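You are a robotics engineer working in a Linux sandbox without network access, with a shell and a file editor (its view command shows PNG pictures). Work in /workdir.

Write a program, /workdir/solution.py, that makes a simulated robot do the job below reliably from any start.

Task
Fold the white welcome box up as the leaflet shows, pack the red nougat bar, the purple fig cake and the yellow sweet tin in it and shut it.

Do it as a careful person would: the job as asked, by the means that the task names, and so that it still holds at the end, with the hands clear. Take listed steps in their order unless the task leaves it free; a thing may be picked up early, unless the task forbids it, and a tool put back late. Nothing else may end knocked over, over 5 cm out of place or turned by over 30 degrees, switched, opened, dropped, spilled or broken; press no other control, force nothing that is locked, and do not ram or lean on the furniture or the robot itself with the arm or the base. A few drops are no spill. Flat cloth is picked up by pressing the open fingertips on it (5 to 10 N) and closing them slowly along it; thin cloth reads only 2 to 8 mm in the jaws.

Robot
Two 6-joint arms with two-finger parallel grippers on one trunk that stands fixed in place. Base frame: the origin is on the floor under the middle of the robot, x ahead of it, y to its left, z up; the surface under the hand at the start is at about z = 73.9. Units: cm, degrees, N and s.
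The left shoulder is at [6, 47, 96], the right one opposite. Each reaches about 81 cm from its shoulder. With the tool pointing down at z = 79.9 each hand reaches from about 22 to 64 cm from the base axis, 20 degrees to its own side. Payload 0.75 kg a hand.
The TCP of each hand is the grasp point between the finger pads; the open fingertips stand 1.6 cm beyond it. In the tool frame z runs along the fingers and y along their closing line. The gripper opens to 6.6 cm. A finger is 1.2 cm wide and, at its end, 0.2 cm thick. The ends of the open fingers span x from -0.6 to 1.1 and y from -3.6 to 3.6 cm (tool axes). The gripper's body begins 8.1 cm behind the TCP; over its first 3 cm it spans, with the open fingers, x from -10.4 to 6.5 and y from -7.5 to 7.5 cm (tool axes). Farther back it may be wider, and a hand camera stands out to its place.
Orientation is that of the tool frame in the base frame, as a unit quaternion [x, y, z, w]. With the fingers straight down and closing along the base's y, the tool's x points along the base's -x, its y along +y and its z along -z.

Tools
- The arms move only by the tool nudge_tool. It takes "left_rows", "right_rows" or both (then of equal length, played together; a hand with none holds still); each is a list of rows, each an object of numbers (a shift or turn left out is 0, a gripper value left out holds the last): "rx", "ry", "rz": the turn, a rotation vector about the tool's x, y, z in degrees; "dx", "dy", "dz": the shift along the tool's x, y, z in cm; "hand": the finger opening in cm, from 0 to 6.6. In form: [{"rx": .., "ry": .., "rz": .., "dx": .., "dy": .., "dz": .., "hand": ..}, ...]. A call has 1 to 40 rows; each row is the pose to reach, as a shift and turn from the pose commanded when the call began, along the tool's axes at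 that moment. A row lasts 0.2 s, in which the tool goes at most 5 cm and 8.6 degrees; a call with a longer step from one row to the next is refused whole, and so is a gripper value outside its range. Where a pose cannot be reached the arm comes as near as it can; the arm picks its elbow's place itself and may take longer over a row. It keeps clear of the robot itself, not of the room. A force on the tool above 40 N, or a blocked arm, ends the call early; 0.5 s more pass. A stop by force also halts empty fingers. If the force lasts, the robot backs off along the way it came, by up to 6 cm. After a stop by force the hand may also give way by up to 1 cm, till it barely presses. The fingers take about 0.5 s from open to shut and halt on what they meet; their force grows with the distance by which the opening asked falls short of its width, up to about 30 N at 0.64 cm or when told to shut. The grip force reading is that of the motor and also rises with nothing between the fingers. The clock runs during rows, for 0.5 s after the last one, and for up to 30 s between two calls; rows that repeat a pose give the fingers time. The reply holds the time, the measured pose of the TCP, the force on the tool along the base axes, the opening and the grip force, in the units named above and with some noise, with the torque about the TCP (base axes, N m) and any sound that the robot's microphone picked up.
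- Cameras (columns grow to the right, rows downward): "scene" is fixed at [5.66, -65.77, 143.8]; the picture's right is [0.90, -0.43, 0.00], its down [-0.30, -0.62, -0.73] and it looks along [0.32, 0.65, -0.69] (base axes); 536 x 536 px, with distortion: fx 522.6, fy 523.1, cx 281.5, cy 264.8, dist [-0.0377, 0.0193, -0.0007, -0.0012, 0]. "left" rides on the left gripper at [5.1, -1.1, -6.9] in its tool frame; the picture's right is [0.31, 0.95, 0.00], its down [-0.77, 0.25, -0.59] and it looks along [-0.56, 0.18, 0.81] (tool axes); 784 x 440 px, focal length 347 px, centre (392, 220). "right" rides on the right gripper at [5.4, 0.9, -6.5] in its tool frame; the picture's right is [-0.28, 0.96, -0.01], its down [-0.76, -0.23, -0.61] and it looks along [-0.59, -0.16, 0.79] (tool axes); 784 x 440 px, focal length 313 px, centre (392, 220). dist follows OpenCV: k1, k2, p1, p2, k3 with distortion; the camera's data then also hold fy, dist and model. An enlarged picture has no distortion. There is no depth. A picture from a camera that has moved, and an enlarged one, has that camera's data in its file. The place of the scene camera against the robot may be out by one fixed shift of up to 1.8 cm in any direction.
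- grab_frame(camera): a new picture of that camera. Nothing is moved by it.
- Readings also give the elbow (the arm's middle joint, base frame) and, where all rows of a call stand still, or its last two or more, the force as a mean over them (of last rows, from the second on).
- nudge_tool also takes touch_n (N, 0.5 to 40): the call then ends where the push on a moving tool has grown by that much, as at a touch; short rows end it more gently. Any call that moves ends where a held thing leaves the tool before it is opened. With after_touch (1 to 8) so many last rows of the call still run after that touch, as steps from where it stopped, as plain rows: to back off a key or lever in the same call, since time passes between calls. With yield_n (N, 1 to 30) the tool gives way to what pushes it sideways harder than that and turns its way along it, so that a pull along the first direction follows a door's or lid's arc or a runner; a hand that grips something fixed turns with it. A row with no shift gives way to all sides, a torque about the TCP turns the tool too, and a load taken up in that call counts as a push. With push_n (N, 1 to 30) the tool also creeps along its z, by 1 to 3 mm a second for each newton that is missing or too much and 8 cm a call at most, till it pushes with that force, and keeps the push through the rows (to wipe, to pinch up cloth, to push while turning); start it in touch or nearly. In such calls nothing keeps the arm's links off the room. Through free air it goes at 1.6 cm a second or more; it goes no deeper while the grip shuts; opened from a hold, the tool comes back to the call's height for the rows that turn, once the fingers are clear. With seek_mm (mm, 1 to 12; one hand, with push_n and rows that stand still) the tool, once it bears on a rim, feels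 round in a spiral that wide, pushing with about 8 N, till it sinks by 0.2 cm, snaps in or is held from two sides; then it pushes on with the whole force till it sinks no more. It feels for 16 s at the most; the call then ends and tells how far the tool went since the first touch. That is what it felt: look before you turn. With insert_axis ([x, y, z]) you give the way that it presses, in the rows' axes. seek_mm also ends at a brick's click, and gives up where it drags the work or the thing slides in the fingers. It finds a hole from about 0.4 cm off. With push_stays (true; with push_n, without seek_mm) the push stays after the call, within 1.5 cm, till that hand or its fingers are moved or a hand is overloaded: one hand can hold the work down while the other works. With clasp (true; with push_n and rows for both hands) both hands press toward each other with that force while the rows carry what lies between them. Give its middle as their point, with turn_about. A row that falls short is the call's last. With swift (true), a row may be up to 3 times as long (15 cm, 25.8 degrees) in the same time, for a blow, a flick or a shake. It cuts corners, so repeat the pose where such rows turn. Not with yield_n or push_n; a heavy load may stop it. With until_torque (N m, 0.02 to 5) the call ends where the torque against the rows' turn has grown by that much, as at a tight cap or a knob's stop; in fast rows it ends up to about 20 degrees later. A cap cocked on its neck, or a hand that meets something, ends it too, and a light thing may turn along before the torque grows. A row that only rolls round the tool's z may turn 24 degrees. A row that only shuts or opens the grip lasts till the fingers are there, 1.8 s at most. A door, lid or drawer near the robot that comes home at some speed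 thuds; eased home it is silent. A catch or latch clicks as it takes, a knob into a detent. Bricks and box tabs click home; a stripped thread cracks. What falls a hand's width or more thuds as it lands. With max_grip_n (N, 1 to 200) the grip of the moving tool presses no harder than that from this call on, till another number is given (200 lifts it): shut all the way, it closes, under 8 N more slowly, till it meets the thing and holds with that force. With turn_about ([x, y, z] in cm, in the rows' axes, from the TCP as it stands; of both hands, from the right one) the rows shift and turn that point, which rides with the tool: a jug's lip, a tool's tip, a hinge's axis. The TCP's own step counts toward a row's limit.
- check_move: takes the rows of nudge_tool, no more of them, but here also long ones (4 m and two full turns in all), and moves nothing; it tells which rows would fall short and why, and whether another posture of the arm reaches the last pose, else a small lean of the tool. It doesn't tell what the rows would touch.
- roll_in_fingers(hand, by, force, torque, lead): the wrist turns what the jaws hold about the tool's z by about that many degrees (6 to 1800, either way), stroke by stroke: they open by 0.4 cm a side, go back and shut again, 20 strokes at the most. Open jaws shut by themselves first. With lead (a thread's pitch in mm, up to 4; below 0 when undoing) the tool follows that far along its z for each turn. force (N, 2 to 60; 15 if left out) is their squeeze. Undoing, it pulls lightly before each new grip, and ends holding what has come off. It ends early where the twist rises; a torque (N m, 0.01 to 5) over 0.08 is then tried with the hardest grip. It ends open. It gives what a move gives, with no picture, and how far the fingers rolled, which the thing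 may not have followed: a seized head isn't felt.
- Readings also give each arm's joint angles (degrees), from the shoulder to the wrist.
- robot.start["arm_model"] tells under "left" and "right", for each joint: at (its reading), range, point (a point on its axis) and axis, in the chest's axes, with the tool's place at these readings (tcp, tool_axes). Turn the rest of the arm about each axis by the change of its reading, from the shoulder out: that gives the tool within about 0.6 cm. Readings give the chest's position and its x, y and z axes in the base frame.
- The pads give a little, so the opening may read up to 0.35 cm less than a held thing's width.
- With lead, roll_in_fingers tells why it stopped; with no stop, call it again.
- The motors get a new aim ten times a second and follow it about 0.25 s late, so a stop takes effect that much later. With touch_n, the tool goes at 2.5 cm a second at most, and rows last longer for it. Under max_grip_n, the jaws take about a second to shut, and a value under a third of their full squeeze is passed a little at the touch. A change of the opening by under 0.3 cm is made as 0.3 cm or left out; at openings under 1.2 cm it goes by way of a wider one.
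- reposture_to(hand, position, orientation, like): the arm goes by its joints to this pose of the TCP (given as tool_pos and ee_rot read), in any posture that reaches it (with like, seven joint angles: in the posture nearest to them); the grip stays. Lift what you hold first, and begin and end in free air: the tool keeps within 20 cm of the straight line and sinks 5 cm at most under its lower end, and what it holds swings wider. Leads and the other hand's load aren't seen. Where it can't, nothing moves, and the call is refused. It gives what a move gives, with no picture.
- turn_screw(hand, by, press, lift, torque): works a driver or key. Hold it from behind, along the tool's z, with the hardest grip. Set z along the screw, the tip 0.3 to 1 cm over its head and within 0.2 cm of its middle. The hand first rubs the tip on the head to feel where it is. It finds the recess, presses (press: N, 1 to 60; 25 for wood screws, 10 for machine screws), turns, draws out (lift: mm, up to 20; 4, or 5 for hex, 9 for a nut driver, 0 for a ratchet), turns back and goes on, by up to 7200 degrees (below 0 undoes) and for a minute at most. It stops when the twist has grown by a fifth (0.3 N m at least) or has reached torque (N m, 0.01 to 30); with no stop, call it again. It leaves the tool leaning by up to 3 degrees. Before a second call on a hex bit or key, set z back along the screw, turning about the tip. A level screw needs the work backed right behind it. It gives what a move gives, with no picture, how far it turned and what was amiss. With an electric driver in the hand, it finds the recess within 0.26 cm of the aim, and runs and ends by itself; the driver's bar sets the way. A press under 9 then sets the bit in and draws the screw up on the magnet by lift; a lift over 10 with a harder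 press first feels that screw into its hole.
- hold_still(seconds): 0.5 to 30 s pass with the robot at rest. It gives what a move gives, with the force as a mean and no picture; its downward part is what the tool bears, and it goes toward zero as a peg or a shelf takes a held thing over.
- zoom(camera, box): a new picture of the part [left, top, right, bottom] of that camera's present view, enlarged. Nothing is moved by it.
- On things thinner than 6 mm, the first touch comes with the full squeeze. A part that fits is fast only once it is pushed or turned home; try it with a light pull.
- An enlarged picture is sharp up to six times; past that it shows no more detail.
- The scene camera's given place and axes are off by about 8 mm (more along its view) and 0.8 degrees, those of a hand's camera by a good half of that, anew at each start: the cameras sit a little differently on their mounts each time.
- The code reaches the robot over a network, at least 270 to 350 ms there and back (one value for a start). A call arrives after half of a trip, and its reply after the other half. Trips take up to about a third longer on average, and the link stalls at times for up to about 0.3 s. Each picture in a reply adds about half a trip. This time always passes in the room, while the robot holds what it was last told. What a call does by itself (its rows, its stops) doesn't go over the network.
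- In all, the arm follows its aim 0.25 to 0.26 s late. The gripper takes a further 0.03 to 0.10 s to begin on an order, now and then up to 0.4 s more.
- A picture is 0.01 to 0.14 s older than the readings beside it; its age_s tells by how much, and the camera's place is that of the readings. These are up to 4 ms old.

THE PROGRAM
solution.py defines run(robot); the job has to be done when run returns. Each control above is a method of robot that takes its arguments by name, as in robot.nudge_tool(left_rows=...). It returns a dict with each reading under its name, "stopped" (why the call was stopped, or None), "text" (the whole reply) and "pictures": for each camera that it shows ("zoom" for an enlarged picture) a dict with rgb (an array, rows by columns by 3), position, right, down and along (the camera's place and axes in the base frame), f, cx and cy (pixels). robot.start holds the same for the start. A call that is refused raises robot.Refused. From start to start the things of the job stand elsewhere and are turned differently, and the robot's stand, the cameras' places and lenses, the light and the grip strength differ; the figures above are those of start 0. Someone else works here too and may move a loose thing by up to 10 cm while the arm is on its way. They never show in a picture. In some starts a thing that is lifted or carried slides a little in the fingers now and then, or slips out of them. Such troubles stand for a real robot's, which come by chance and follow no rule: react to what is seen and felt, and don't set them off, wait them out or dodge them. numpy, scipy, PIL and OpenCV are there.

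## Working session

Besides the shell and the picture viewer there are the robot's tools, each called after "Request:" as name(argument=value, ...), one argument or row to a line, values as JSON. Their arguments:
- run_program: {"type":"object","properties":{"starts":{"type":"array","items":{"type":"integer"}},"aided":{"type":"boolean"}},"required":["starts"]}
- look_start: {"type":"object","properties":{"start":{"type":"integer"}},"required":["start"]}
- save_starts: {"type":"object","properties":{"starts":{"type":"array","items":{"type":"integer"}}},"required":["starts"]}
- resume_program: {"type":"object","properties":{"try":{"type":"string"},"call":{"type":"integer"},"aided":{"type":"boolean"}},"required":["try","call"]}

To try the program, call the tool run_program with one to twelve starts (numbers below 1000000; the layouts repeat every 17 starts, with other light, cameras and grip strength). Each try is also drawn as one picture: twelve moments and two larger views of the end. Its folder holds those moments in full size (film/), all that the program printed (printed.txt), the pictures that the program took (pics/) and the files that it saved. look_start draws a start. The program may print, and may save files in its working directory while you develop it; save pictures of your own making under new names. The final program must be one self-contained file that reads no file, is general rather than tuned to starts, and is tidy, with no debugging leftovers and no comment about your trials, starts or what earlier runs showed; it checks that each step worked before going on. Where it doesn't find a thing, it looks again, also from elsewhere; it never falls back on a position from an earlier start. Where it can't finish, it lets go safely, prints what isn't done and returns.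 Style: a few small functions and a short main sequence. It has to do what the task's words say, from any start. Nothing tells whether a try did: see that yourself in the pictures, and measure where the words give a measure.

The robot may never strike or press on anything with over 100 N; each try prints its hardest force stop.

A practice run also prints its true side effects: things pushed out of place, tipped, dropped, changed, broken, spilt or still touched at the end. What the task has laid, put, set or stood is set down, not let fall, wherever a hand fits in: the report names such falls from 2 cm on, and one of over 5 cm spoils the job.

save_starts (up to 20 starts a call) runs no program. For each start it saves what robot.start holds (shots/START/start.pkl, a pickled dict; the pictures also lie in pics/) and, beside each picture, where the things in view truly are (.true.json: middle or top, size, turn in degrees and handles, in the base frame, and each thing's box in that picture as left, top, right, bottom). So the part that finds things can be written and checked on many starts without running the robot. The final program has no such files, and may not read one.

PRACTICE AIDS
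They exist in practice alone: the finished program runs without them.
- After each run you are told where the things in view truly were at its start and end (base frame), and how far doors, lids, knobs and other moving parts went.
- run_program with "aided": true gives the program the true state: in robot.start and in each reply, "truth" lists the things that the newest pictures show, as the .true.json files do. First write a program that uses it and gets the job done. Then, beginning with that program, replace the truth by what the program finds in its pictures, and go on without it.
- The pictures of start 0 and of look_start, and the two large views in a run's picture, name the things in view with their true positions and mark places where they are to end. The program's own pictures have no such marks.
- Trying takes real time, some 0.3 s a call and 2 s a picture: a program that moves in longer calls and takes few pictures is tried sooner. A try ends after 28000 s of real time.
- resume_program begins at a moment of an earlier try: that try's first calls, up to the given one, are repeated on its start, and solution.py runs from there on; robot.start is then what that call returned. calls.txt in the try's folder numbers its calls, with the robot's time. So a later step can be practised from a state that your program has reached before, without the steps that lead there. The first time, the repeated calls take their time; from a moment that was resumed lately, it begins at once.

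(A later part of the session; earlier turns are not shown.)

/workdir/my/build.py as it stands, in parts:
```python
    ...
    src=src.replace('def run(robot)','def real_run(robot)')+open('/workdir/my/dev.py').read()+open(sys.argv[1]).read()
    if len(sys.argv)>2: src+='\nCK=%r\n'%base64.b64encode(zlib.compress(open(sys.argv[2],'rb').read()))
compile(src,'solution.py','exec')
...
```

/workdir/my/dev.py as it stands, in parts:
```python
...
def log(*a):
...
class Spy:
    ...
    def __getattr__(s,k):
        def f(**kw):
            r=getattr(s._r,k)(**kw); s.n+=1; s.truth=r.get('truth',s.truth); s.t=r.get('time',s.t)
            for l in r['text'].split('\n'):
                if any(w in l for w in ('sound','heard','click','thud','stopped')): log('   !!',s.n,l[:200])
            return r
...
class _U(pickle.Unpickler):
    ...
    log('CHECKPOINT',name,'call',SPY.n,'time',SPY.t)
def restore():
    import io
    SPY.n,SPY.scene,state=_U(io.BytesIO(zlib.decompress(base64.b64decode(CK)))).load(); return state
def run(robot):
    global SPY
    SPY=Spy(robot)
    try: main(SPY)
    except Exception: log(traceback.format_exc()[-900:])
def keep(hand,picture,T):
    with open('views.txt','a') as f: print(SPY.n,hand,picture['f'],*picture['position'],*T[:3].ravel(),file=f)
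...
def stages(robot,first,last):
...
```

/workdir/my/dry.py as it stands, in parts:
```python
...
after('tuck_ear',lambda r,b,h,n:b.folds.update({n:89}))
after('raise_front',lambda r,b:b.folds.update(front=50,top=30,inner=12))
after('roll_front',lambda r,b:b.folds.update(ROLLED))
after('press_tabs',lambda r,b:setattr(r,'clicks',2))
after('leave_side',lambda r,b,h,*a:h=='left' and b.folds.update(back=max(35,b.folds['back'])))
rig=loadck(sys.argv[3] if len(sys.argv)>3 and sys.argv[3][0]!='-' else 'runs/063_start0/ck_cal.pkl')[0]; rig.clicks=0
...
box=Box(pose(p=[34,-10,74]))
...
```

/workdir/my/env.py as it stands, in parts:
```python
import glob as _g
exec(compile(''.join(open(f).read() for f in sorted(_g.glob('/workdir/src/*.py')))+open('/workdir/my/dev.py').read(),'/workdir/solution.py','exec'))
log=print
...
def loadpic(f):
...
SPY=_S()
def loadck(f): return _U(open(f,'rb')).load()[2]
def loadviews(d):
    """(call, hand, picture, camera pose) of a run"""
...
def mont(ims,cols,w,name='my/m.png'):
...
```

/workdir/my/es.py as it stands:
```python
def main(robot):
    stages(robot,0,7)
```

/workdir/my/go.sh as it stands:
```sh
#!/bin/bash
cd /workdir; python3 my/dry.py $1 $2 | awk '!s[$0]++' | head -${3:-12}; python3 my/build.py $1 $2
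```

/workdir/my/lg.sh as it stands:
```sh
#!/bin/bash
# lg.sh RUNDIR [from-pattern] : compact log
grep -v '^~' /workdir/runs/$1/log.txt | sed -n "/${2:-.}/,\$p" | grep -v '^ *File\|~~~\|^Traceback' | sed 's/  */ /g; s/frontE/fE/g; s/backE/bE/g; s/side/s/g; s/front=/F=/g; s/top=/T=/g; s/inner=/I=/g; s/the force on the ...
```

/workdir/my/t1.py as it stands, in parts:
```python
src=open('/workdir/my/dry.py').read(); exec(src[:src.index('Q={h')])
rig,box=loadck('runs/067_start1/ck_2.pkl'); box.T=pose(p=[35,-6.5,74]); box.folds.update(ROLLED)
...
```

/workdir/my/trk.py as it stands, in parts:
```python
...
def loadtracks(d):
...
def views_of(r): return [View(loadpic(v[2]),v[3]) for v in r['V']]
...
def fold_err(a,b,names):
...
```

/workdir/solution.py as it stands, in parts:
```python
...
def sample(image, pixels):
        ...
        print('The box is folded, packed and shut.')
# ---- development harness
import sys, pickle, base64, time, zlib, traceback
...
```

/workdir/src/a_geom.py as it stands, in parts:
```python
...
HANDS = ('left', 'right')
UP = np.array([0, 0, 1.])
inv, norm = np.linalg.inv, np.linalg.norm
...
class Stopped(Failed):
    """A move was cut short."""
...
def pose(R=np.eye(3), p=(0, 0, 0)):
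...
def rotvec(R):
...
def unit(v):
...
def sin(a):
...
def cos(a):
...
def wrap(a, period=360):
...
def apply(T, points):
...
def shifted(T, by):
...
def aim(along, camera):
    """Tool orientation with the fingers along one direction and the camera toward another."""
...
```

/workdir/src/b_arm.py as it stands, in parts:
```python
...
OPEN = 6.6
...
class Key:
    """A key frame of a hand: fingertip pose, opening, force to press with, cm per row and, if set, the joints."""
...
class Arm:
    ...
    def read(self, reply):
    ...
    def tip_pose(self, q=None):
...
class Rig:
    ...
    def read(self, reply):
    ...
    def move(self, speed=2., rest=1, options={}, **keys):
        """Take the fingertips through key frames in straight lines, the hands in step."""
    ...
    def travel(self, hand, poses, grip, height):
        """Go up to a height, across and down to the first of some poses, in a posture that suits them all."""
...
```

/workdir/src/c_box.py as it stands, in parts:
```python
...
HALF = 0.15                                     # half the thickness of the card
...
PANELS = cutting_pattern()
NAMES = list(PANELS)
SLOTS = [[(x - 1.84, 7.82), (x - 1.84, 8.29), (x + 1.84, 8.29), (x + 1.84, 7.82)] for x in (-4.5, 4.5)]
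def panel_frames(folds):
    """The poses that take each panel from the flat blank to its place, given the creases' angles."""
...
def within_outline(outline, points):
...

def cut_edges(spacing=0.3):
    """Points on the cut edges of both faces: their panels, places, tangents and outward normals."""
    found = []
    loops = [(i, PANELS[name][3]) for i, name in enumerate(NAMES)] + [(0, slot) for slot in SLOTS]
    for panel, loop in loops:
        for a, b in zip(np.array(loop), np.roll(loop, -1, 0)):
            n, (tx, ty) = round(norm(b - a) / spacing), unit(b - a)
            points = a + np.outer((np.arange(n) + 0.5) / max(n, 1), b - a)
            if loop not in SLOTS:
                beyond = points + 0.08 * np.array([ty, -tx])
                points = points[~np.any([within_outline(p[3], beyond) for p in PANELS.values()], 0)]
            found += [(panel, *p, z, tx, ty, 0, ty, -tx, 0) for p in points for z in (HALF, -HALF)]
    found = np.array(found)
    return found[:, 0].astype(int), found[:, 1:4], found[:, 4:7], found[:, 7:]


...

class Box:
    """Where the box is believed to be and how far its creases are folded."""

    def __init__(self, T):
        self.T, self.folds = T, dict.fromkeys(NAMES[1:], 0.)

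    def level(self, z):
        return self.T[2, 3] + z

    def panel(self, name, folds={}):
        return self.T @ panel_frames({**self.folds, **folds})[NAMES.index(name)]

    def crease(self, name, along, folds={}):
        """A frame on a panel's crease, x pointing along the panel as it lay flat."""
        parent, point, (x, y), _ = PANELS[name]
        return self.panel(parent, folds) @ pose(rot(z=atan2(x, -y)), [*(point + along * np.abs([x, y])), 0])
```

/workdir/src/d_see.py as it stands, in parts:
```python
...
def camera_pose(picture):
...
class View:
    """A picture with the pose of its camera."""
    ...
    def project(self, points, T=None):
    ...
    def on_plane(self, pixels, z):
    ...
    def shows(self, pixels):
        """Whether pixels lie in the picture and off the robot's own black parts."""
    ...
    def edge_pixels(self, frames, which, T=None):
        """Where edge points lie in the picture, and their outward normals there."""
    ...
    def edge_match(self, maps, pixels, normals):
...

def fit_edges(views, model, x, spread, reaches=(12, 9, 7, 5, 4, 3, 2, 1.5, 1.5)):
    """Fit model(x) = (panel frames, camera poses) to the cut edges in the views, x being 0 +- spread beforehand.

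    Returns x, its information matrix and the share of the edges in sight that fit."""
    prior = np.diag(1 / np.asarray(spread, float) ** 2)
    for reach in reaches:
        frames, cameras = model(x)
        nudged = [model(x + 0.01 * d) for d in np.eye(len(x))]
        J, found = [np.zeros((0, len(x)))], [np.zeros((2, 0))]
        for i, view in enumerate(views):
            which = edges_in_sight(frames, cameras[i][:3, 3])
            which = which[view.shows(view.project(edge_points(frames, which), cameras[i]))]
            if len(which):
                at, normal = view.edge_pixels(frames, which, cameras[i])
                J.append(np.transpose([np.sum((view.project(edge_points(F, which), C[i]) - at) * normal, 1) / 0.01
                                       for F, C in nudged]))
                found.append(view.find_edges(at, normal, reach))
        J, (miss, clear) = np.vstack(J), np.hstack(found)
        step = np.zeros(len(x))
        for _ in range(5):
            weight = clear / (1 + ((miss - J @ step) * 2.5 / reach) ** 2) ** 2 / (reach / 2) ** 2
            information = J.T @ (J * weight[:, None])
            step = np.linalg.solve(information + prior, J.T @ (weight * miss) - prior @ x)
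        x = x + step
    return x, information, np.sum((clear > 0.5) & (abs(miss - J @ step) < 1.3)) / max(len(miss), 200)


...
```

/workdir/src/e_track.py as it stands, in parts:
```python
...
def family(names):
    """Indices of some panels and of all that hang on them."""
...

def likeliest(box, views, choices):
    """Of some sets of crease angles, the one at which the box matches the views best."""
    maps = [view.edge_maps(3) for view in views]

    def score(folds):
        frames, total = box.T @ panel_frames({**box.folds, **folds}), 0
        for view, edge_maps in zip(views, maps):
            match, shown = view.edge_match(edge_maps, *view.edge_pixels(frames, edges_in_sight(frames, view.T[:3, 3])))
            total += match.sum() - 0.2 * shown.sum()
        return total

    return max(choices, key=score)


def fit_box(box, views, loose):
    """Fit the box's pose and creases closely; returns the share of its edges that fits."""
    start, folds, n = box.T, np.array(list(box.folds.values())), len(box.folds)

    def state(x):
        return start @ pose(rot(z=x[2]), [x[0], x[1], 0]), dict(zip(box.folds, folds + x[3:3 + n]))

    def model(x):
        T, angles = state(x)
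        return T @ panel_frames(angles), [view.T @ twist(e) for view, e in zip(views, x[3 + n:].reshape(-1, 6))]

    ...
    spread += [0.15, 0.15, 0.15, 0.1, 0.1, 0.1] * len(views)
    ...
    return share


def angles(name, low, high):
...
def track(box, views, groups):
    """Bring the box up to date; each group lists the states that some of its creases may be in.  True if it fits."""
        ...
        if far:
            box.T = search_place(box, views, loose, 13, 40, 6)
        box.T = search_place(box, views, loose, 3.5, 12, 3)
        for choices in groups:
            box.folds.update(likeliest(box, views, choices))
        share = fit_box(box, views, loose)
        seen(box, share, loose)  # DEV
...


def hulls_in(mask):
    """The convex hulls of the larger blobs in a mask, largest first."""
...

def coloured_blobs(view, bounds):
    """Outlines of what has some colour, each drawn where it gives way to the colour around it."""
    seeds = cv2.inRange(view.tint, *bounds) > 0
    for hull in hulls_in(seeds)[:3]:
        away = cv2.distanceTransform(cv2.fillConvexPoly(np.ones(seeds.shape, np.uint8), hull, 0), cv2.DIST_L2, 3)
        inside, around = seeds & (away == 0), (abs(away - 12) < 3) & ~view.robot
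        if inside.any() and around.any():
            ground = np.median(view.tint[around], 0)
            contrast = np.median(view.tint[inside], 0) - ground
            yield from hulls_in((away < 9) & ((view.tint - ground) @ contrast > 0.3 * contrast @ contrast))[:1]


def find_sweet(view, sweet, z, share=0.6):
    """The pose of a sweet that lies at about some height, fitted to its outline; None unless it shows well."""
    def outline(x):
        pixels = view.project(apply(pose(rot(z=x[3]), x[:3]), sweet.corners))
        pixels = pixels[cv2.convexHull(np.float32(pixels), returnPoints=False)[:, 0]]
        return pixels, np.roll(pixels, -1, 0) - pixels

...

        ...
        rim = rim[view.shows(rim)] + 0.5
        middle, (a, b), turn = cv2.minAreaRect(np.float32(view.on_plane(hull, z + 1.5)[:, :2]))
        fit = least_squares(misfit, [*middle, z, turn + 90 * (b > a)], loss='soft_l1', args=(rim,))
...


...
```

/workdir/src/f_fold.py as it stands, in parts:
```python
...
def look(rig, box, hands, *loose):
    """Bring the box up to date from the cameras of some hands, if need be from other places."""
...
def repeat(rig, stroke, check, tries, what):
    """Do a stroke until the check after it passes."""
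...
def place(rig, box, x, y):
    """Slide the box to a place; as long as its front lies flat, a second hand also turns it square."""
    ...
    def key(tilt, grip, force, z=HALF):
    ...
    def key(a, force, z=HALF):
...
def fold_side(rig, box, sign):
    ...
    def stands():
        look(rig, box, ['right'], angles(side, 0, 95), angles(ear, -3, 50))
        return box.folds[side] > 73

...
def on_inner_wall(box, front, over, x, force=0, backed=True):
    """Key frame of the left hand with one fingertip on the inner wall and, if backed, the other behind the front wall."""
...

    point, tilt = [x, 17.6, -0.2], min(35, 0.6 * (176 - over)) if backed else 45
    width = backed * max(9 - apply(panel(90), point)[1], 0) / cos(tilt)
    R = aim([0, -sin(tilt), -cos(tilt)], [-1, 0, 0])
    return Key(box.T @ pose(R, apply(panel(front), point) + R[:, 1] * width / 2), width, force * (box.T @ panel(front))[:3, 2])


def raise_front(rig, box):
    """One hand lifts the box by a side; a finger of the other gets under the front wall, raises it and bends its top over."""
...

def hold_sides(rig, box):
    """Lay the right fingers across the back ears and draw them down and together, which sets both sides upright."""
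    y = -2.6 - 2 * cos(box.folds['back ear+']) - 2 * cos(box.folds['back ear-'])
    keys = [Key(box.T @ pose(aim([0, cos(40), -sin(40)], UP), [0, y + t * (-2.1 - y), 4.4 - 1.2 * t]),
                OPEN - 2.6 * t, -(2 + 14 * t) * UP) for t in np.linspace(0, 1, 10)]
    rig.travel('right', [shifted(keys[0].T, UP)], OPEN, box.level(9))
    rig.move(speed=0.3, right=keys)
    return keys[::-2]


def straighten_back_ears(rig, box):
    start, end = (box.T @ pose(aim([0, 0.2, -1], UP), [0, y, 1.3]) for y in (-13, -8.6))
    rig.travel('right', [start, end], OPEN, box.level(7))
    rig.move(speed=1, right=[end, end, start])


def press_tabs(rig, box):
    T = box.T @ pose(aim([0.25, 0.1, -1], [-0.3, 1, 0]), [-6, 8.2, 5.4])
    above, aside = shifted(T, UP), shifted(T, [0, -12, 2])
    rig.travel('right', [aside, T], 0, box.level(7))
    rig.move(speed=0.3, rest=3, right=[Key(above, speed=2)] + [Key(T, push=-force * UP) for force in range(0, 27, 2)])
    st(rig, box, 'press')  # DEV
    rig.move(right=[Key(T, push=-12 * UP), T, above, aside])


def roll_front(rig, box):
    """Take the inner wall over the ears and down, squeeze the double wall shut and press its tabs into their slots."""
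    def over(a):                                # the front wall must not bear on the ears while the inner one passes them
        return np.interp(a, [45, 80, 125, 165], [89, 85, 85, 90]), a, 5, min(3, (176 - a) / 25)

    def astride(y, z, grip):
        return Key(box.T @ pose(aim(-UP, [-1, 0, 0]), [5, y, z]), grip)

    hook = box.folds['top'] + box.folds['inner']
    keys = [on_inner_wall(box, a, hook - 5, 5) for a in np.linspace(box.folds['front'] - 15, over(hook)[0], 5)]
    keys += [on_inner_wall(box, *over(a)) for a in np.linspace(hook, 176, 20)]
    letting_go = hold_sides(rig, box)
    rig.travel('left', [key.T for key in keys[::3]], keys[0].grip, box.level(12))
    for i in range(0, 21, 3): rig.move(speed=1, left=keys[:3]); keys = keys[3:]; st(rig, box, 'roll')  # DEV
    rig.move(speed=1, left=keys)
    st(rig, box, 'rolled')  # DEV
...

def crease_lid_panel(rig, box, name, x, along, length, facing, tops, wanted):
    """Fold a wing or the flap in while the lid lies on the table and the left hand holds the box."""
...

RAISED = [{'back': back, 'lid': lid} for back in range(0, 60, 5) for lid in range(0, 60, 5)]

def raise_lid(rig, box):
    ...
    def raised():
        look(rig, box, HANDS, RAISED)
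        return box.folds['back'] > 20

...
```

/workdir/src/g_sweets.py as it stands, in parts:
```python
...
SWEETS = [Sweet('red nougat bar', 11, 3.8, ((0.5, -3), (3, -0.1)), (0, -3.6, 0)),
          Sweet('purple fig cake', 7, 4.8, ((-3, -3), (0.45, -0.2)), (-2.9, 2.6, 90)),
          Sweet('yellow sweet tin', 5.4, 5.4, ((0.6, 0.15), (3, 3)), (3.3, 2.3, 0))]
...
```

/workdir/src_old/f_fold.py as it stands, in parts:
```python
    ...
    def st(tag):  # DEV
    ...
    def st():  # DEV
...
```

```bash
cd /workdir && python3 - <<'E'
p='src/c_box.py'; s=open(p).read()
old=s[s.index('def cut_edges'):s.index('class Box')]
new='''def panel_edges(spacing=0.3):
    """Points on the edges of both faces: their panels, whether on a crease, places, tangents and outward normals."""
    found = []
    loops = [(i, PANELS[name][3]) for i, name in enumerate(NAMES)] + [(0, slot) for slot in SLOTS]
    for panel, loop in loops:
        for a, b in zip(np.array(loop), np.roll(loop, -1, 0)):
            n, (tx, ty) = round(norm(b - a) / spacing), unit(b - a)
            points = a + np.outer((np.arange(n) + 0.5) / max(n, 1), b - a)
            beyond = points + 0.08 * np.array([ty, -tx])
            creased = np.any([within_outline(p[3], beyond) for p in PANELS.values()], 0) & (loop not in SLOTS)
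            found += [(panel, creased[i], *points[i], z, tx, ty, 0, ty, -tx, 0)
                      for i in range(n) for z in (HALF, -HALF) if i % 2 or not creased[i]]
    found = np.array(found)
    return found[:, 0].astype(int), found[:, 1] > 0, found[:, 2:5], found[:, 5:8], found[:, 8:]


EDGE_PANEL, EDGE_CREASED, EDGE_POINT, EDGE_TANGENT, EDGE_NORMAL = panel_edges()


def edge_points(frames, which=slice(None), offset=0):
    F = frames[EDGE_PANEL[which]]
    return np.einsum('nij,nj->ni', F[:, :3, :3], EDGE_POINT[which] + offset) + F[:, :3, 3]


def edges_in_sight(frames, eye):
    """Indices of the edge points that face the eye and that no panel hides; a crease counts only on the box's outline."""
    points = edge_points(frames, offset=0.4 * EDGE_CREASED[:, None] * EDGE_NORMAL)
    facing = np.sum(frames[EDGE_PANEL, :3, 2] * (eye - points), 1) * np.sign(EDGE_POINT[:, 2])
    which = np.flatnonzero(facing > 0.1 * norm(eye - points, axis=1))
    for i, name in enumerate(NAMES):
        for z in (HALF, -HALF):
            p, e = apply(inv(frames[i]), points[which]), apply(inv(frames[i]), eye)
            t = (z - p[:, 2]) / (e[2] - p[:, 2] + 1e-9)
            k = np.flatnonzero(((t > 0.002) | EDGE_CREASED[which]) & (t < 1) & (EDGE_PANEL[which] != i))
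            which = np.delete(which, k[within_outline(PANELS[name][3], p[k] + t[k, None] * (e - p[k]))])
    return which


'''
s=s.replace(old,new); open(p,'w').write(s)

p='src/d_see.py'; s=open(p).read()
old='''def fit_edges(views'''
new='''    def silhouette(self, frames):
        """Where the box covers the picture, at a quarter of its size."""
        mask = np.zeros(self.size[::-1] // 4, np.uint8)
        for F, panel in zip(frames, PANELS.values()):
            corners = self.project(apply(F, [(*corner, 0) for corner in panel[3]]))
            cv2.fillPoly(mask, [np.int32(np.clip(2 * corners - 4, -1e5, 1e5))], 1, shift=3)
        return mask

    def card_map(self, frames):
        """At the same size: 1 for card, -1 for table; the box is about at the frames."""
        r, g, b = np.log(cv2.split(cv2.resize(self.rgb + 5, None, None, 0.25, 0.25, cv2.INTER_AREA)))
        green, free, on = g - (r + b) / 2, ~self.robot[2::4, 2::4], self.silhouette(frames)
        on, around = free & (on > 0), free & (cv2.dilate(on, np.ones((41, 41))) > on)
        if not (on.any() and around.any()):
            return 0 * green
        card, table = np.percentile(green[on], 40), np.percentile(green[around], 75)
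        return np.clip(2 - 4 * (green - card) / max(table - card, 0.05), -1, 1) * free


def fit_edges(views'''
s=s.replace('\n\n'+old,'\n'+new); open(p,'w').write(s)

p='src/e_track.py'; s=open(p).read()
old=s[s.index('def likeliest'):s.index('def fit_box')]
new='''def choose_folds(box, views, groups):
    """From each group of sets of crease angles, take the one at which the box matches the views best."""
    maps = [(view, view.edge_maps(3), view.card_map(box.T @ panel_frames(box.folds))) for view in views]

    def score(folds):
        frames, total = box.T @ panel_frames({**box.folds, **folds}), 0
        for view, edge_maps, card in maps:
            match, shown = view.edge_match(edge_maps, *view.edge_pixels(frames, edges_in_sight(frames, view.T[:3, 3])))
            total += match.sum() - 0.2 * shown.sum() + 0.1 * np.sum(card * view.silhouette(frames))
        return total

    for choices in groups:
        box.folds.update(max(choices, key=score))


'''
s=s.replace(old,new)
s=s.replace('''        for choices in groups:
            box.folds.update(likeliest(box, views, choices))
''','''        choose_folds(box, views, groups)
''').replace("loose, 13, 40, 6)","loose, 16, 40, 7)")
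open(p,'w').write(s)
E
cat > my/tev.py <<'E'
"""tev.py RUNDIR.. : rerun the tracker on recorded tracks, list the bad ones"""
exec(open('/workdir/my/trk.py').read())
import multiprocessing as mp
cv2.setNumThreads(1)
SH=[0]
def seen(box,share,loose): SH[0]=share
_cf=choose_folds
def choose_folds(box,*a): _cf(box,*a); SH[1:]=[dict(box.folds)]
def work(r):
    views=views_of(r); box=Box(r['before'][0]); loose=[n for g in r['groups'] for n in g[0]]
    box.folds={**r['before'][1],**{n:a for n,a in r['full'].items() if n not in loose and abs(a-r['before'][1][n])>8}}
    t0=time.time(); ok=track(box,views,r['groups']); names=[n for n in loose if n in r['t'] or n=='back']
    T={**box.folds,**{n:r['full'][n] for n in names}}
    return r['d'],r['n'],ok,SH[0],np.r_[box.T[:2,3]-r['b']['centre'][:2],wrap(rotvec(box.T)[2]-r['b']['yaw']+180)] if r['b'] else np.full(3,np.nan),fold_err(box.folds,T,names) if names else 0,' '.join('%s=%.0f>%.0f/%.0f'%(n,SH[1][n],box.folds[n],T[n]) for n in names if abs(box.folds[n]-T[n])>4),time.time()-t0
R=[]
for d in sys.argv[1:]:
    rs=loadtracks(d); known={}
    for r in rs: known.update(r['t']); r['full']=dict(known)
    for a,b in zip(rs[::-1][1:],rs[::-1]):
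        if 'back' not in a['t'] and a['t'].get('lid',0)>3: a['full']['back']=min(b['full']['back'],35)
    R+=rs
with mp.Pool(2) as p: O=p.map(work,R,1)
for d in sys.argv[1:]:
    o=[x for x in O if x[0]==d]; E=np.array([x[4] for x in o]); m=np.nanmedian(E,0)
    print(d,len(o),'pose sd',np.nanstd(np.clip(E-m,-2,2),0),'fold',round(np.mean([min(x[5],3) for x in o]),2),'share',np.percentile([x[3] for x in o],[0,5,50]),'t',round(np.mean([x[7] for x in o]),1))
    for x in o:
        if not x[2] or x[5]>1 or norm((x[4]-m)[:2])>.5: print('  ',x[1],round(x[3],2),x[4]-m,round(x[5],1),x[6])
E
time OMP_NUM_THREADS=1 python3 my/tev.py runs/069_start{1,3,5,12}
```

```text
runs/069_start1 57 pose sd [0.09 0.12 0.35] fold 0.18 share [0.43 0.45 0.68] t 1.1
   365 0.64 [0.02 0.05 0.15] 1.7 front=52>49/45 top=0>1/29
   682 0.57 [-0.13 -0.09  0.21] 2.6 back=5>6/35 lid=40>39/5
   736 0.52 [-0.1   0.15  0.23] 1.2 back=10>22/35 lid=35>18/5
runs/069_start3 43 pose sd [0.52 0.54 0.58] fold 0.55 share [0.1  0.19 0.75] t 1.3
   261 0.98 [-0.03 -0.03 -0.01] 2.0 back ear-=48>48/68
   269 0.98 [-0.12 -0.04 -0.5 ] 5.4 back ear-=9>9/66
   287 0.86 [-0.05 -0.   -0.25] 1.8 back ear-=48>48/66
   412 0.71 [ 0.01  0.23 -0.21] 2.6 back ear-=117>118/92
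   424 0.71 [ 0.03  0.26 -0.49] 2.9 front ear-=120>117/88
   556 0.1 [  2.54 -14.34  28.31] 4.5 front=64>58/52 top=18>18/59 inner=12>15/30 back ear+=93>85/89 back ear-=99>96/91
   560 0.14 [  2.54 -14.34  28.31] 4.5 front=68>58/52 top=81>18/59 inner=54>15/30 back ear+=72>85/89 back ear-=99>96/91
   564 0.15 [  2.54 -14.34  28.31] 4.5 front=4>58/52 top=0>18/59 inner=0>15/30 back ear-=90>96/91
runs/069_start5 61 pose sd [0.1  0.13 0.31] fold 0.14 share [0.33 0.52 0.76] t 1.1
   617 0.6 [ 0.05  0.06 -0.14] 2.5 lid=5>12/19
   626 0.33 [-0.04  0.17  0.07] 0 
   647 0.52 [-0.08  0.33 -0.29] 1.3 back=35>26/31
runs/069_start12 46 pose sd [0.07 0.09 0.27] fold 0.39 share [0.64 0.65 0.87] t 1.1
   464 0.66 [ 0.17 -0.02  0.06] 3.2 top=27>27/45 inner=18>16/26
   530 0.66 [0.09 0.01 0.32] 4.0 top=27>18/45 inner=18>16/26
   598 0.64 [ 0.1  -0.02  0.03] 3.9 top=27>21/45 inner=18>15/26
   630 0.64 [ 0.07 -0.1  -0.37] 3.8 front=48>43/47 top=27>21/45 inner=18>18/26
   658 0.67 [0.05 0.01 0.03] 3.4 front=52>47/52 top=27>21/45
real	2m0.625s
user	3m52.905s
sys	0m5.781s
```

```bash
cd /workdir && cat > my/tov.py <<'E'
"""tov.py RUN:call.. : overlay of the tracker's result (red) and the truth folds (blue) with the card map"""
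exec(open('/workdir/my/trk.py').read())
seen=lambda *a:None
ims=[]
for a in sys.argv[1:]:
    d,n=a.split(':'); r=[r for r in loadtracks('runs/'+d) if r['n']==int(n)][0]
    views=views_of(r); box=Box(r['before'][0]); box.folds=dict(r['before'][1]); F0=box.T@panel_frames(box.folds); track(box,views,r['groups'])
    for v in views:
        im=np.uint8(v.rgb).copy(); c=cv2.resize(v.card_map(F0),None,None,4,4,0); im[c<0]=im[c<0]*[.5,1,.5]
        for folds,col in (({**box.folds,**r['t']},(0,80,255)),(box.folds,(255,0,0))):
            F=box.T@panel_frames(folds)
            for p in v.project(edge_points(F,edges_in_sight(F,v.T[:3,3]))):
                if abs(p).max()<2000: cv2.circle(im,tuple(map(int,p)),1,col,-1)
        ims.append(im[:,130:660])
mont(ims,4 if len(ims)>6 else 3 if len(ims)>4 else 2,480 if len(ims)<=6 else 380)
E
python3 my/tov.py 069_start1:682 069_start3:412 069_start12:530
```

```text
(no output)
```

View /workdir/my/m.png

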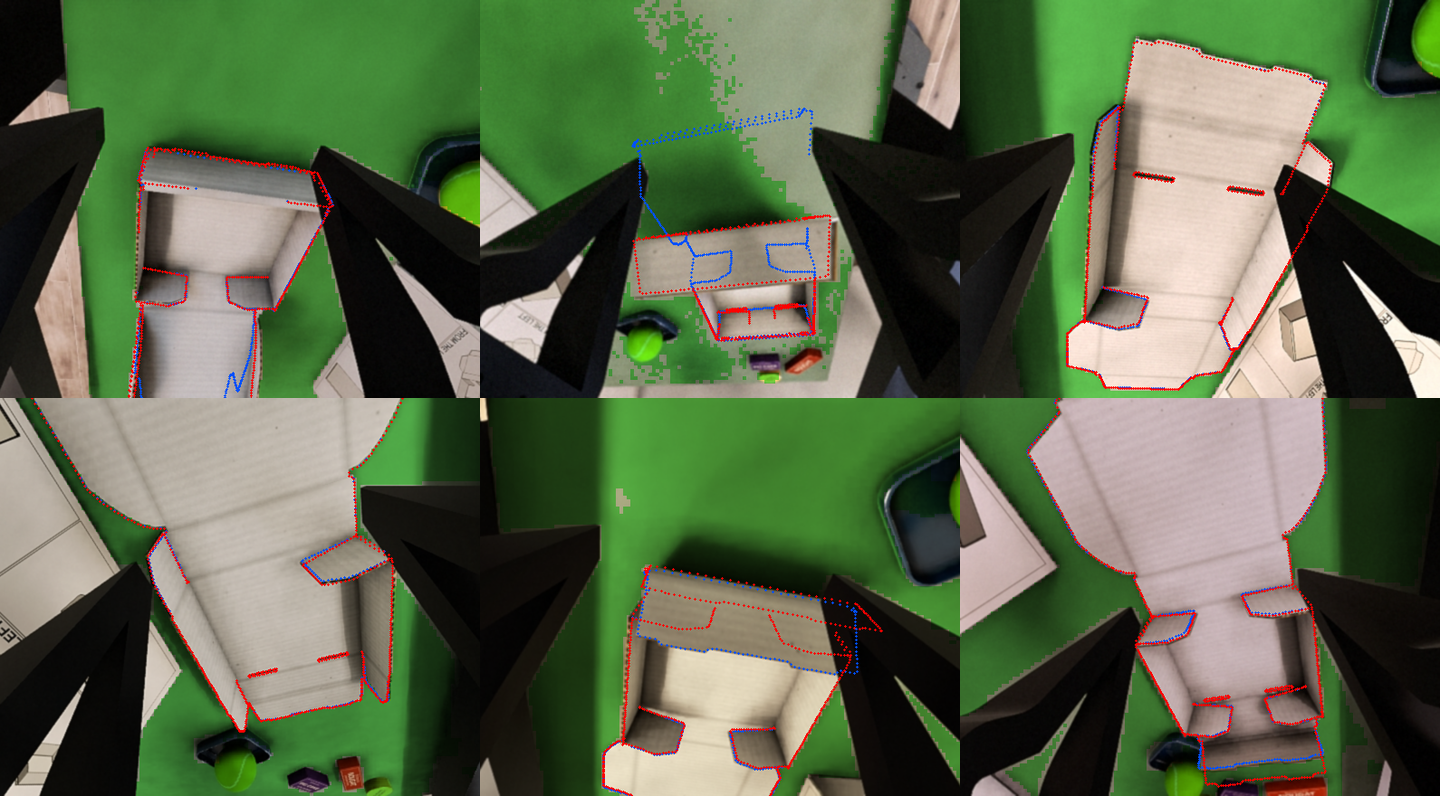

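```bash
cd /workdir && python3 - <<'E'
p='src/d_see.py'; s=open(p).read()
old=s[s.index('    def silhouette'):s.index('def fit_edges')]
new='''    def silhouette(self, frames, without=()):
        """Where the box, bar some panels, covers the picture at a quarter of its size."""
        mask = np.zeros(self.size[::-1] // 4, np.uint8)
        for i, panel in enumerate(PANELS.values()):
            if i not in without:
                corners = self.project(apply(frames[i], [(*corner, 0) for corner in panel[3]]))
                cv2.fillPoly(mask, [np.int32(np.clip(2 * corners - 4, -1e5, 1e5))], 1, shift=3)
        return mask

    def card_map(self, silhouette):
        """1 where the picture has the colour found in a silhouette, -1 where it has another."""
        r, g, b = np.log(cv2.split(cv2.resize(self.rgb + 5, None, None, 0.25, 0.25, cv2.INTER_AREA)))
        tint, free = np.dstack([(r - b) / 3, g - (r + b) / 2]), ~self.robot[2::4, 2::4]
        on, around = free & (silhouette > 0), free & (cv2.dilate(silhouette, np.ones((41, 41))) > silhouette)
        if not (on.any() and around.any()):
            return 0 * r
        unlike = norm(tint - np.median(tint[on], 0), axis=2)
        return np.clip(2.4 - 4 * unlike / max(np.percentile(unlike[around], 75), 0.1), -1, 1) * free


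'''
s=s.replace(old,new); open(p,'w').write(s)
p='src/e_track.py'; s=open(p).read()
old=s[s.index('def choose_folds'):s.index('def fit_box')]
new='''def choose_folds(box, views, groups, loose):
    """From each group of sets of crease angles, take the one at which the box matches the views best."""
    known = box.T @ panel_frames(box.folds)
    maps = [(view, view.edge_maps(3), view.card_map(view.silhouette(known, family(loose)))) for view in views]
    maps = [(view, np.maximum(edges, 0.7 * np.roll(edges, 8, 0)), card) for view, edges, card in maps]

    def score(folds):
        frames, total = box.T @ panel_frames({**box.folds, **folds}), 0
        for view, edges, card in maps:
            match, shown = view.edge_match(edges, *view.edge_pixels(frames, edges_in_sight(frames, view.T[:3, 3])))
            total += match.sum() - 0.25 * shown.sum() + 0.1 * np.sum(card * view.silhouette(frames))
        return total

    for choices in groups:
        box.folds.update(max(choices, key=score))


'''
s=s.replace(old,new).replace("choose_folds(box, views, groups)\n","choose_folds(box, views, groups, loose)\n")
open(p,'w').write(s)
p='my/tev.py'; s=open(p).read()
s=s.replace("for n,a in r['full'].items() if n not in loose","for n,a in r['t'].items() if n not in loose").replace("min(b['full']['back'],35)","min(b['full']['back'],31)")
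open(p,'w').write(s)
E
time OMP_NUM_THREADS=1 python3 my/tev.py runs/069_start{1,3,5,12}
```

```text
runs/069_start1 57 pose sd [0.09 0.12 0.35] fold 0.19 share [0.4  0.45 0.67] t 1.1
   365 0.63 [0.02 0.06 0.17] 1.5 front=52>49/45 top=0>5/29
   382 0.65 [-0.04  0.01 -0.34] 2.0 top=0>3/30
   682 0.57 [-0.14 -0.09  0.21] 2.2 back=5>6/31 lid=40>39/5
runs/069_start3 43 pose sd [0.52 0.54 0.58] fold 0.43 share [0.11 0.22 0.86] t 1.3
   261 0.98 [-0.03 -0.03 -0.01] 2.0 back ear-=48>48/68
   269 0.98 [-0.12 -0.04 -0.5 ] 1.9 back ear-=48>47/66
   287 0.86 [-0.05 -0.   -0.26] 5.9 back ear-=3>3/66
   556 0.11 [  2.54 -14.34  28.31] 4.5 front=56>58/52 top=0>18/59 inner=0>15/30 back ear+=93>85/89 back ear-=99>96/91
   560 0.12 [  2.54 -14.34  28.31] 4.5 front=68>58/52 top=0>18/59 inner=0>15/30 back ear+=72>85/89 back ear-=99>96/91
   564 0.16 [  2.54 -14.34  28.31] 4.5 front=68>58/52 top=63>18/59 inner=42>15/30 back ear-=90>96/91
runs/069_start5 61 pose sd [0.1  0.13 0.31] fold 0.14 share [0.23 0.5  0.76] t 1.1
   617 0.6 [ 0.05  0.06 -0.14] 2.5 lid=5>12/19
   626 0.33 [-0.04  0.17  0.06] 0 
   647 0.52 [-0.07  0.33 -0.3 ] 1.3 back=35>26/31
   656 0.23 [-0.04 -0.03  0.06] 0 
runs/069_start12 46 pose sd [0.07 0.1  0.27] fold 0.14 share [0.71 0.73 0.87] t 1.1
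   464 0.73 [ 0.17 -0.02  0.09] 2.4 top=54>57/45 inner=36>44/26
real	2m3.192s
user	3m58.457s
sys	0m5.309s
```

```bash
cd /workdir && python3 - <<'E'
p='my/dev.py'; s=open(p).read()
s=s.replace("""            for l in r['text'].split""","""            for x in r.get('truth') or []:
                if x['name'] in ('tennis ball','blue trinket dish','box leaflet'):
                    c,n=THINGS.get(x['name'],(x['centre'],0))
                    if norm(np.subtract(c,x['centre']))>.25: log('   !! MOVED',x['name'],n,c,s.n,x['centre'])
                    THINGS[x['name']]=x['centre'],s.n
            for l in r['text'].split""")
open(p,'w').write(s)
E
W=125 my/lg.sh 069_start12 | sed '/CHECKPOINT 1/q' | grep -v ' see '; python3 - <<'E'
exec(open('/workdir/my/env.py').read())
last=None
for n,h,f,T in loadviews('runs/069_start12'):
    v=View(loadpic(f),T); m=(v.tint[...,0]>.8)&(v.tint[...,1]>.5)
    for hull in hulls_in(m)[:2]:
        if not v.shows(hull+0.).all(): continue
        rays=np.c_[(hull-v.centre)/v.f,np.ones(len(hull))]; rays/=norm(rays,axis=1)[:,None]
        c=np.linalg.lstsq(rays,np.ones(len(rays)),rcond=None)[0]; p=v.on_plane((c[:2]/c[2]*v.f+v.centre)[None],77)[0]
        if p[0]>44 and 8<p[1]<28 and (last is None or norm(p-last)>1.3): print(n,h,p); last=p
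E
```

```text
new place [31.98 -22.15 73.24]
tip right [-0.43 -0.12 0.3] [-0.1 -0.44 0.09 0.39]
tip left [-0.01 -0.79 -0.06] [-0.08 0.4 0.09 -0.43]
take red nougat bar [24.6 2.69] [-0.23 -0.11 0.24] -> [32.91 32.]
gripped 3.75 4.1 [-0.16 0.15 -0.19]
take purple fig cake [34.81 11.69] [-0.02 -0.13 -0.04] -> [44.5 31.]
gripped 4.7 4.1 [0.03 -0.05 -0.13]
take yellow sweet tin [48.71 -1.72] [-0. -0.02 0.14] -> [52.15 35.5]
gripped 5.31 5.2 [0.13 -0.16 0.08]
tip right [-0.43 -0.12 0.3] [-0.1 -0.44 0.09 0.39]
tip left [-0.05 -0.77 0.02] [-0.11 0.54 0.12 -0.58]
resid left 9 [0.11 0.08 0.11 0.53] [-0.55 0.51 -0.25 3.9 -2.08 1.08]
resid right 9 [0.13 0.11 0.08 0.45] [-0.18 0.17 0.15 -1.59 -1.55 0.32]
CHECKPOINT 0 call 171 time 378.4
prise back ear+ [-0.09 -0.11 -0.07] w 5.71 6.3 bE+=53
prise s+ [-0.14 0.08 -0.13] w 4.52 7.2 s+=42
prise s+ [-0.18 0.02 -0.13] w 4.43 7.1 s+=70
 !! 218 stopped in row 21 (right hand): the held thing left the tool; the commanded pose is now the measured one
over s+ 135 s+=120 0.92 [2.1, -0.8, 21.0]
over s+ 150 s+=142 2.1 [1.9, -4.2, 16.5]
prise back ear- [-0.06 0.03 -0.09] w 5.61 6.4 bE-=54
prise s- [-0.08 0.07 -0.01] w 5.12 6.4 s-=57
prise s- [-0.03 0.13 0.] w 4.16 5.2 s-=94
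over s- 135 s-=131 1.36 [-13.3, -12.2, 25.0]
over s- 150 s-=143 2.07 [1.4, 1.3, 24.3]
prise back ear- [-0.01 0.13 -0.36] w 1.03 0.1 bE-=-1
over s- 135 s-=130 1.77 [-14.0, -12.6, 25.2]
 !! 335 stopped in row 22 (right hand): the held thing left the tool; the commanded pose is now the measured one
over s- 150 s-=143 2.07 [-11.1, -9.5, 25.7]
CHECKPOINT 1 call 341 time 795.1
8 right [50.8  18.23 77.  ]
108 right [51.47 19.96 77.  ]
```

```bash
cd /workdir && python3 - <<'E'
exec(open('/workdir/my/env.py').read())
n,h,f,T=loadviews('runs/069_start8')[-1]; v=View(loadpic(f),T); im=np.uint8(v.rgb).copy()
seeds=cv2.inRange(v.tint,*SWEETS[2].colour)
for hull in coloured_blobs(v,SWEETS[2].colour): cv2.polylines(im,[hull],True,(255,0,0),1)
mont([im,np.dstack([seeds]*3),np.dstack([np.clip(v.tint[...,0]*120+50,0,255)]*3),np.dstack([np.clip(v.tint[...,1]*300+80,0,255)]*3)],2,520)
E
```

```text
(no output)
```

View /workdir/my/m.png

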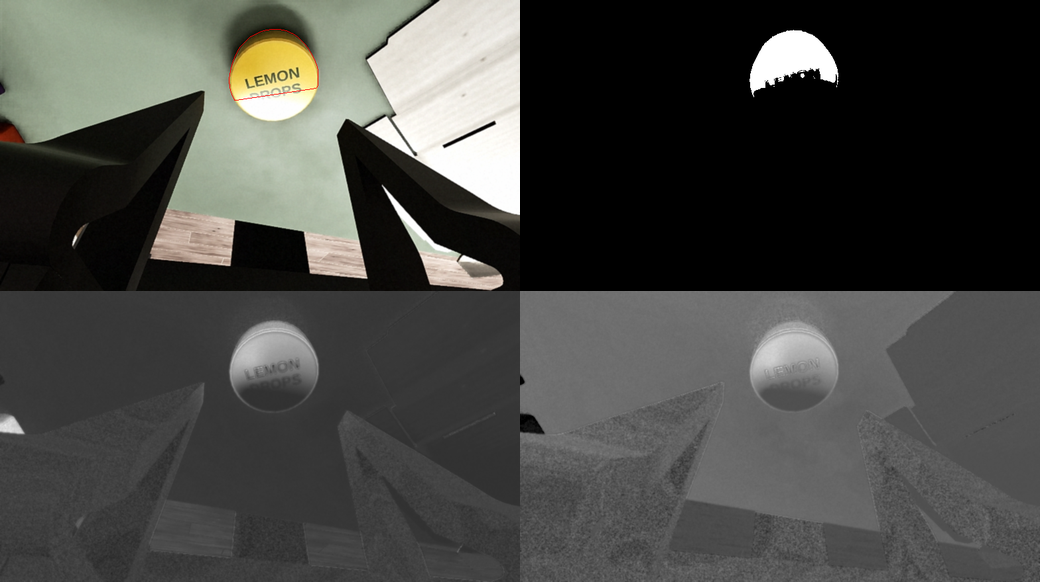

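```bash
cd /workdir && python3 - <<'E'
p='src/e_track.py'; s=open(p).read()
old=s[s.index('def coloured_blobs'):s.index('def find_sweet')]
new='''def coloured_blobs(view, bounds):
    """The hulls of what has some colour, and the points on each where that colour ends sharply, not in glare."""
    seeds = cv2.inRange(view.tint, *bounds) > 0
    for rough in hulls_in(seeds)[:3]:
        away = cv2.distanceTransform(cv2.fillConvexPoly(np.ones(seeds.shape, np.uint8), rough, 0), cv2.DIST_L2, 3)
        inside, around = seeds & (away == 0), (abs(away - 12) < 3) & ~view.robot
        if not (inside.any() and around.any()):
            continue
        ground = np.median(view.tint[around], 0)
        contrast = np.median(view.tint[inside], 0) - ground
        level = (view.tint - ground) @ contrast / (contrast @ contrast + 1e-6)
        step = cv2.morphologyEx(cv2.medianBlur(level, 5), cv2.MORPH_GRADIENT, np.ones((7, 7)))
        for hull in hulls_in((away < 9) & (level > 0.3))[:1]:
            rim = np.concatenate([np.linspace(a, b, round(norm(b - a) / 2), False) for a, b in zip(hull, np.roll(hull, -1, 0))])
            yield hull, rim[view.shows(rim) & (sample(step, rim[None] + 0.5)[0] > 0.28)] + 0.5


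'''
s=s.replace(old,new)
old=s[s.index("    for hull in coloured_blobs"):s.index("        middle, (a, b), turn")]
s=s.replace(old,"    for hull, rim in coloured_blobs(view, sweet.colour):\n")
open(p,'w').write(s)
E
cat > my/swev.py <<'E'
exec(open('/workdir/my/env.py').read())
log=lambda *a:None
for d in sys.argv[1:]:
    z=loadck(d+'/ck_0.pkl')[1].T[2,3]-HALF if _g.glob(d+'/ck_0.pkl') else 74.5
    V=[v for v in loadviews(d) if v[1]=='left']; c=0;N=0; o=''
    old={}; src=open(d+'/solution.py').read(); exec(src[:src.index('# ---- development')],old); old['log']=log
    for n,h,f,T in V[4:]:
        v=View(loadpic(f),T)
        for s in SWEETS:
            a,b=find_sweet(v,s,z,.4),old['find_sweet'](v,s,z,.4)
            c+=a is not None; N+=b is not None
            if (a is None)!=(b is None): o+=f' {n}{s.name[0]}{"+" if b is None else "-"}'
    print(d,c,N,o)
E
time python3 my/swev.py runs/069_start{8,1,5}
```

```text
runs/069_start8 75 68  88y+ 100y+ 112y+ 123y+ 134y+ 146y+ 158y+
runs/069_start1 49 45  37y+ 731r+ 735r+ 735p+
runs/069_start5 61 59  740r+ 740p+
real	0m17.377s
user	0m17.327s
sys	0m0.523s
```

```bash
cd /workdir && python3 - <<'E'
p='src/f_fold.py'; s=open(p).read()
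s=s.replace('''    width = backed * max(9 - apply(panel(90), point)[1], 0) / cos(tilt)
''','''    behind = np.interp(over, [65, 100], [11.5, 9])      # that finger stays clear until it is well below the wall's top
    width = backed * min((behind - apply(panel(90), point)[1]) / cos(tilt), OPEN)
''')
old=s[s.index('def hold_sides'):s.index('def crease_lid_panel')]
new='''def hold_sides(rig, box):
    """Lay the right fingers across the back ears and draw them down and together, which sets both sides upright."""
    y = -2.6 - 2 * cos(box.folds['back ear+']) - 2 * cos(box.folds['back ear-'])
    closing = np.interp(min(box.folds['side+'], box.folds['side-']), [72, 79], [3.6, 2.6])
    keys = [Key(box.T @ pose(aim([0, cos(40), -sin(40)], UP), [0, y + t * (-2.1 - y), 4.4 - 1.2 * t]),
                OPEN - closing * t, -(3 + 15 * t) * UP) for t in np.linspace(0, 1, 10)]
    rig.travel('right', [shifted(keys[0].T, UP)], OPEN, box.level(9))
    rig.move(speed=0.3, right=keys)
    return keys[::-2]


def straighten_back_ears(rig, box):
    start, end = (box.T @ pose(aim([0, 0.2, -1], UP), [0, y, 1.3]) for y in (-13, -8.6))
    rig.travel('right', [start, end], OPEN, box.level(7))
    rig.move(speed=1, right=[end, end, start])


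def press_tabs(rig, box, x=-1, letting_go=None):
    """Press on the top of the front wall with the right hand; if the left holds the wall, it lets go meanwhile."""
    T = box.T @ pose(aim([0.25, 0.1, -1], [-0.3, 1, 0]), [x, 8.2, 5.4])
    above, aside = shifted(T, UP), shifted(T, [0, -12, 2])
    rig.travel('right', [aside, T], 0, box.level(7))
    rig.move(speed=0.3, rest=3, right=[Key(above, speed=2)] + [Key(T, push=-force * UP) for force in range(0, 27, 2)])
    st(rig, box, 'press')  # DEV
    if letting_go:
        rig.move(rest=5, options={'max_grip_n': 200}, left=letting_go)
        st(rig, box, 'let go')  # DEV
    rig.move(right=[Key(T, push=-12 * UP), T, above, aside])


def roll_front(rig, box):
    """Take the inner wall over the ears and down, squeeze the double wall shut and press its tabs into their slots."""
    def over(a):                                # the front wall must not bear on the ears while the inner one passes them
        return np.interp(a, [45, 80, 125, 165], [88, 85, 85, 90]), a, 5, min(3, (176 - a) / 25)

    def astride(y, z, grip):
        return Key(box.T @ pose(aim(-UP, [-1, 0, 0]), [5, y, z]), grip)

    hook = np.clip(box.folds['top'] + box.folds['inner'], 32, 100)
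    steps = np.linspace([box.folds['front'] - 14, hook - 5, 5, 0], over(1.35 * hook), 5)
    keys = [on_inner_wall(box, *step) for step in [*steps, *map(over, np.linspace(1.35 * hook, 176, 19))]]
    letting_go = hold_sides(rig, box)
    rig.travel('left', [key.T for key in keys[::3]], keys[0].grip, box.level(12))
    for i in range(0, 21, 3): rig.move(speed=1, left=keys[:3]); keys = keys[3:]; st(rig, box, 'roll')  # DEV
    rig.move(speed=1, left=keys)
    st(rig, box, 'rolled')  # DEV
    if (rig.arms['left'].tip_pose() - keys[-1].T)[2, 3] > 1.2:
        raise Stopped('the inner wall is caught')
    rig.move(speed=0.4, left=[astride(7.95, 2, 2.3)] * 2 + [astride(7.65, 0.9, 2.9)] * 2)
    for _ in range(5):
        rig.move(speed=0.3, rest=8, left=astride(8.3, 1.1, 0))
        st(rig, box, 'squeeze')  # DEV
        if rig.arms['left'].width < 1:
            break
    rig.move(options={'max_grip_n': 8}, left=astride(8.3, 0.9, 0))
    rig.move(right=letting_go)
    press_tabs(rig, box, -6, astride(8.2, 1, 3))
    straighten_back_ears(rig, box)
    rig.move(left=astride(8.2, 8, 3))


ROLLED = dict.fromkeys(['front', 'top', 'inner', 'side+', 'side-'], 90)


def fold_front(rig, box):
    """Raise the front wall, roll the inner wall over the ears and press on it until its tabs have clicked."""
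    clicks, flat = rig.clicks, {name: box.folds[name] for name in ROLLED}
    sprung = [{**flat, 'front': front, 'top': 0.6 * hook, 'inner': 0.4 * hook}
              for front in range(0, 66, 4) for hook in (range(30, 106, 12) if front > 35 else [0])]

    def locked():
        look(rig, box, HANDS, sprung + [ROLLED], angles('back ear+', 60, 100), angles('back ear-', 60, 100))
        return box.folds['front'] > 80 and rig.clicks > clicks

    def stroke():
        if box.folds['top'] + box.folds['inner'] < 45:
            place(rig, box, 35, -11)
            raise_front(rig, box)
            look(rig, box, HANDS, sprung)
        if box.folds['front'] > 80:
            press_tabs(rig, box)
        elif box.folds['front'] > 35:
            place(rig, box, 35, -4)
            roll_front(rig, box)

    repeat(rig, stroke, locked, 7, 'the front wall does not lock')
    press_tabs(rig, box)
    look(rig, box, HANDS)


'''
s=s.replace(old,new)
s=s.replace("angles(ear, -3, 50))\n        return box.folds[side] > 73","angles(ear, -3, 75))\n        return box.folds[side] > 73")
s=s.replace("RAISED = [{'back': back, 'lid': lid} for back in range(0, 60, 5) for lid in range(0, 60, 5)]","RAISED = [{'back': back, 'lid': lid} for back in range(0, 52, 3) for lid in range(0, back + 4, 3)]")
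s=s.replace("return box.folds['back'] > 20","return box.folds['back'] + box.folds['lid'] > 27")
open(p,'w').write(s)
p='my/dry.py'; s=open(p).read()
s=s.replace("front=50,top=30,inner=12","front=47,top=22,inner=12"); open(p,'w').write(s)
E
python3 my/dry.py 3 3 | awk '!s[$0]++' | grep -v inner | cut -c1-200
```

```text
-- roll the front wall over 6
fold_front>raise_front>travel l 20 table=1.6 
fold_front>raise_front>take_side>travel r 27 plat=1.8 
fold_front>raise_front>take_side r 6 plat=2.1 
fold_front>raise_front lr 13 table=1.5 
fold_front>raise_front>leave_side r 6 plat=1.8 
fold_front>roll_front>hold_sides r 14 table=1.5 body=1.5lid 
fold_front>roll_front r 6 table=1.5 body=1.5lid 
fold_front>roll_front>press_tabs r 27 hands=2.0 plat=2.1 
fold_front>roll_front>press_tabs r 11 hands=2.0 plat=2.1 Traceback (most recent call last):
  File "/workdir/my/dry.py", line 89, in <module>
    else: print('--',STEPS[i-1][0],round(TOT[0])); STEPS[i-1][1](rig,box)
                                                   ~~~~~~~~~~~~~^^^^^^^^^
  File "/workdir/solution.py", line 1142, in fold_front
  File "/workdir/solution.py", line 802, in repeat
    arm, T = rig.arms[hand], pinning(box, hand, 10 * OWN_SIDE[hand])
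            ^^^^^^^^
  File "/workdir/solution.py", line 1140, in stroke
    point = apply(box.panel('lid', {'back': back, 'lid': a - back}), [0, -13.75 - along, -0.5])
            ^^^^^^^^^^^^^^^^^^^^
  File "/workdir/my/dry.py", line 62, in w
    r=g(rig,box,*a,**k); f(rig,box,*a); return r
  File "/workdir/solution.py", line 1113, in roll_front
    held = take_front(rig, box, x, -5)
  File "/workdir/my/dry.py", line 62, in w
    r=g(rig,box,*a,**k); f(rig,box,*a); return r
                         ~^^^^^^^^^^^^
TypeError: <lambda>() takes 2 positional arguments but 4 were given
```

```bash
cd /workdir && sed -i "s/after('press_tabs',lambda r,b:/after('press_tabs',lambda r,b,*a:/" my/dry.py && python3 my/dry.py 3 3 | awk '!s[$0]++' | grep -v inner | tail -5 | cut -c1-200
python3 - <<'E'
p='my/dev.py'; s=open(p).read()
old=s[s.index('def restore'):s.index('def run(robot)')]
new='''def restore():
    import io
    S=SPY.start
    def miss(c):
        A=c[2][0].arms
        if 'left_tool_pos' in S: return sum(norm(a.tool[:3,3]-S[h+'_tool_pos']) for h,a in A.items())
        return sum(norm(A[h].tool@A[h].mount-camera_pose(p)) for h,p in S['pictures'].items() if h in A)
    SPY.n,SPY.scene,state=min((_U(io.BytesIO(zlib.decompress(base64.b64decode(c)))).load() for c in CK),key=miss); log('restored',SPY.n); return state
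'''
open(p,'w').write(s.replace(old,new))
p='my/build.py'; s=open(p).read()
s=s.replace("%base64.b64encode(zlib.compress(open(sys.argv[2],'rb').read()))","%[base64.b64encode(zlib.compress(open(f,'rb').read())) for f in sys.argv[2:]]"); open(p,'w').write(s)
E
cat > my/st.sh <<'E'
#!/bin/bash
# st.sh FIRST LAST [RUNDIR..] : dev build running stages FIRST..LAST (resume from one of the RUNDIRs' checkpoints)
cd /workdir; printf "def main(robot):\n    stages(robot,$1,$2)\n$EXTRA\n" > my/es.py; k=$(($1-1)); shift 2; cks=
for d in "$@"; do cks="$cks runs/$d/ck_$k.pkl"; echo $d $(grep "CHECKPOINT $k" runs/$d/log.txt); done
python3 my/build.py my/es.py $cks
E
my/st.sh 3 7 069_start1 069_start12 069_start3
```

```text
fold_front>roll_front>press_tabs r 27 hands=2.0 plat=2.1 
fold_front>roll_front>press_tabs r 11 hands=2.0 plat=2.1 
fold_front>press_tabs r 27 hands=-1.2 
fold_front>press_tabs r 11 hands=-1.2 
time [155.89999999999998]
069_start1 CHECKPOINT 2 call 342 time 795.6
069_start12 CHECKPOINT 2 call 401 time 946.4
069_start3 CHECKPOINT 2 call 454 time 1115.8
```

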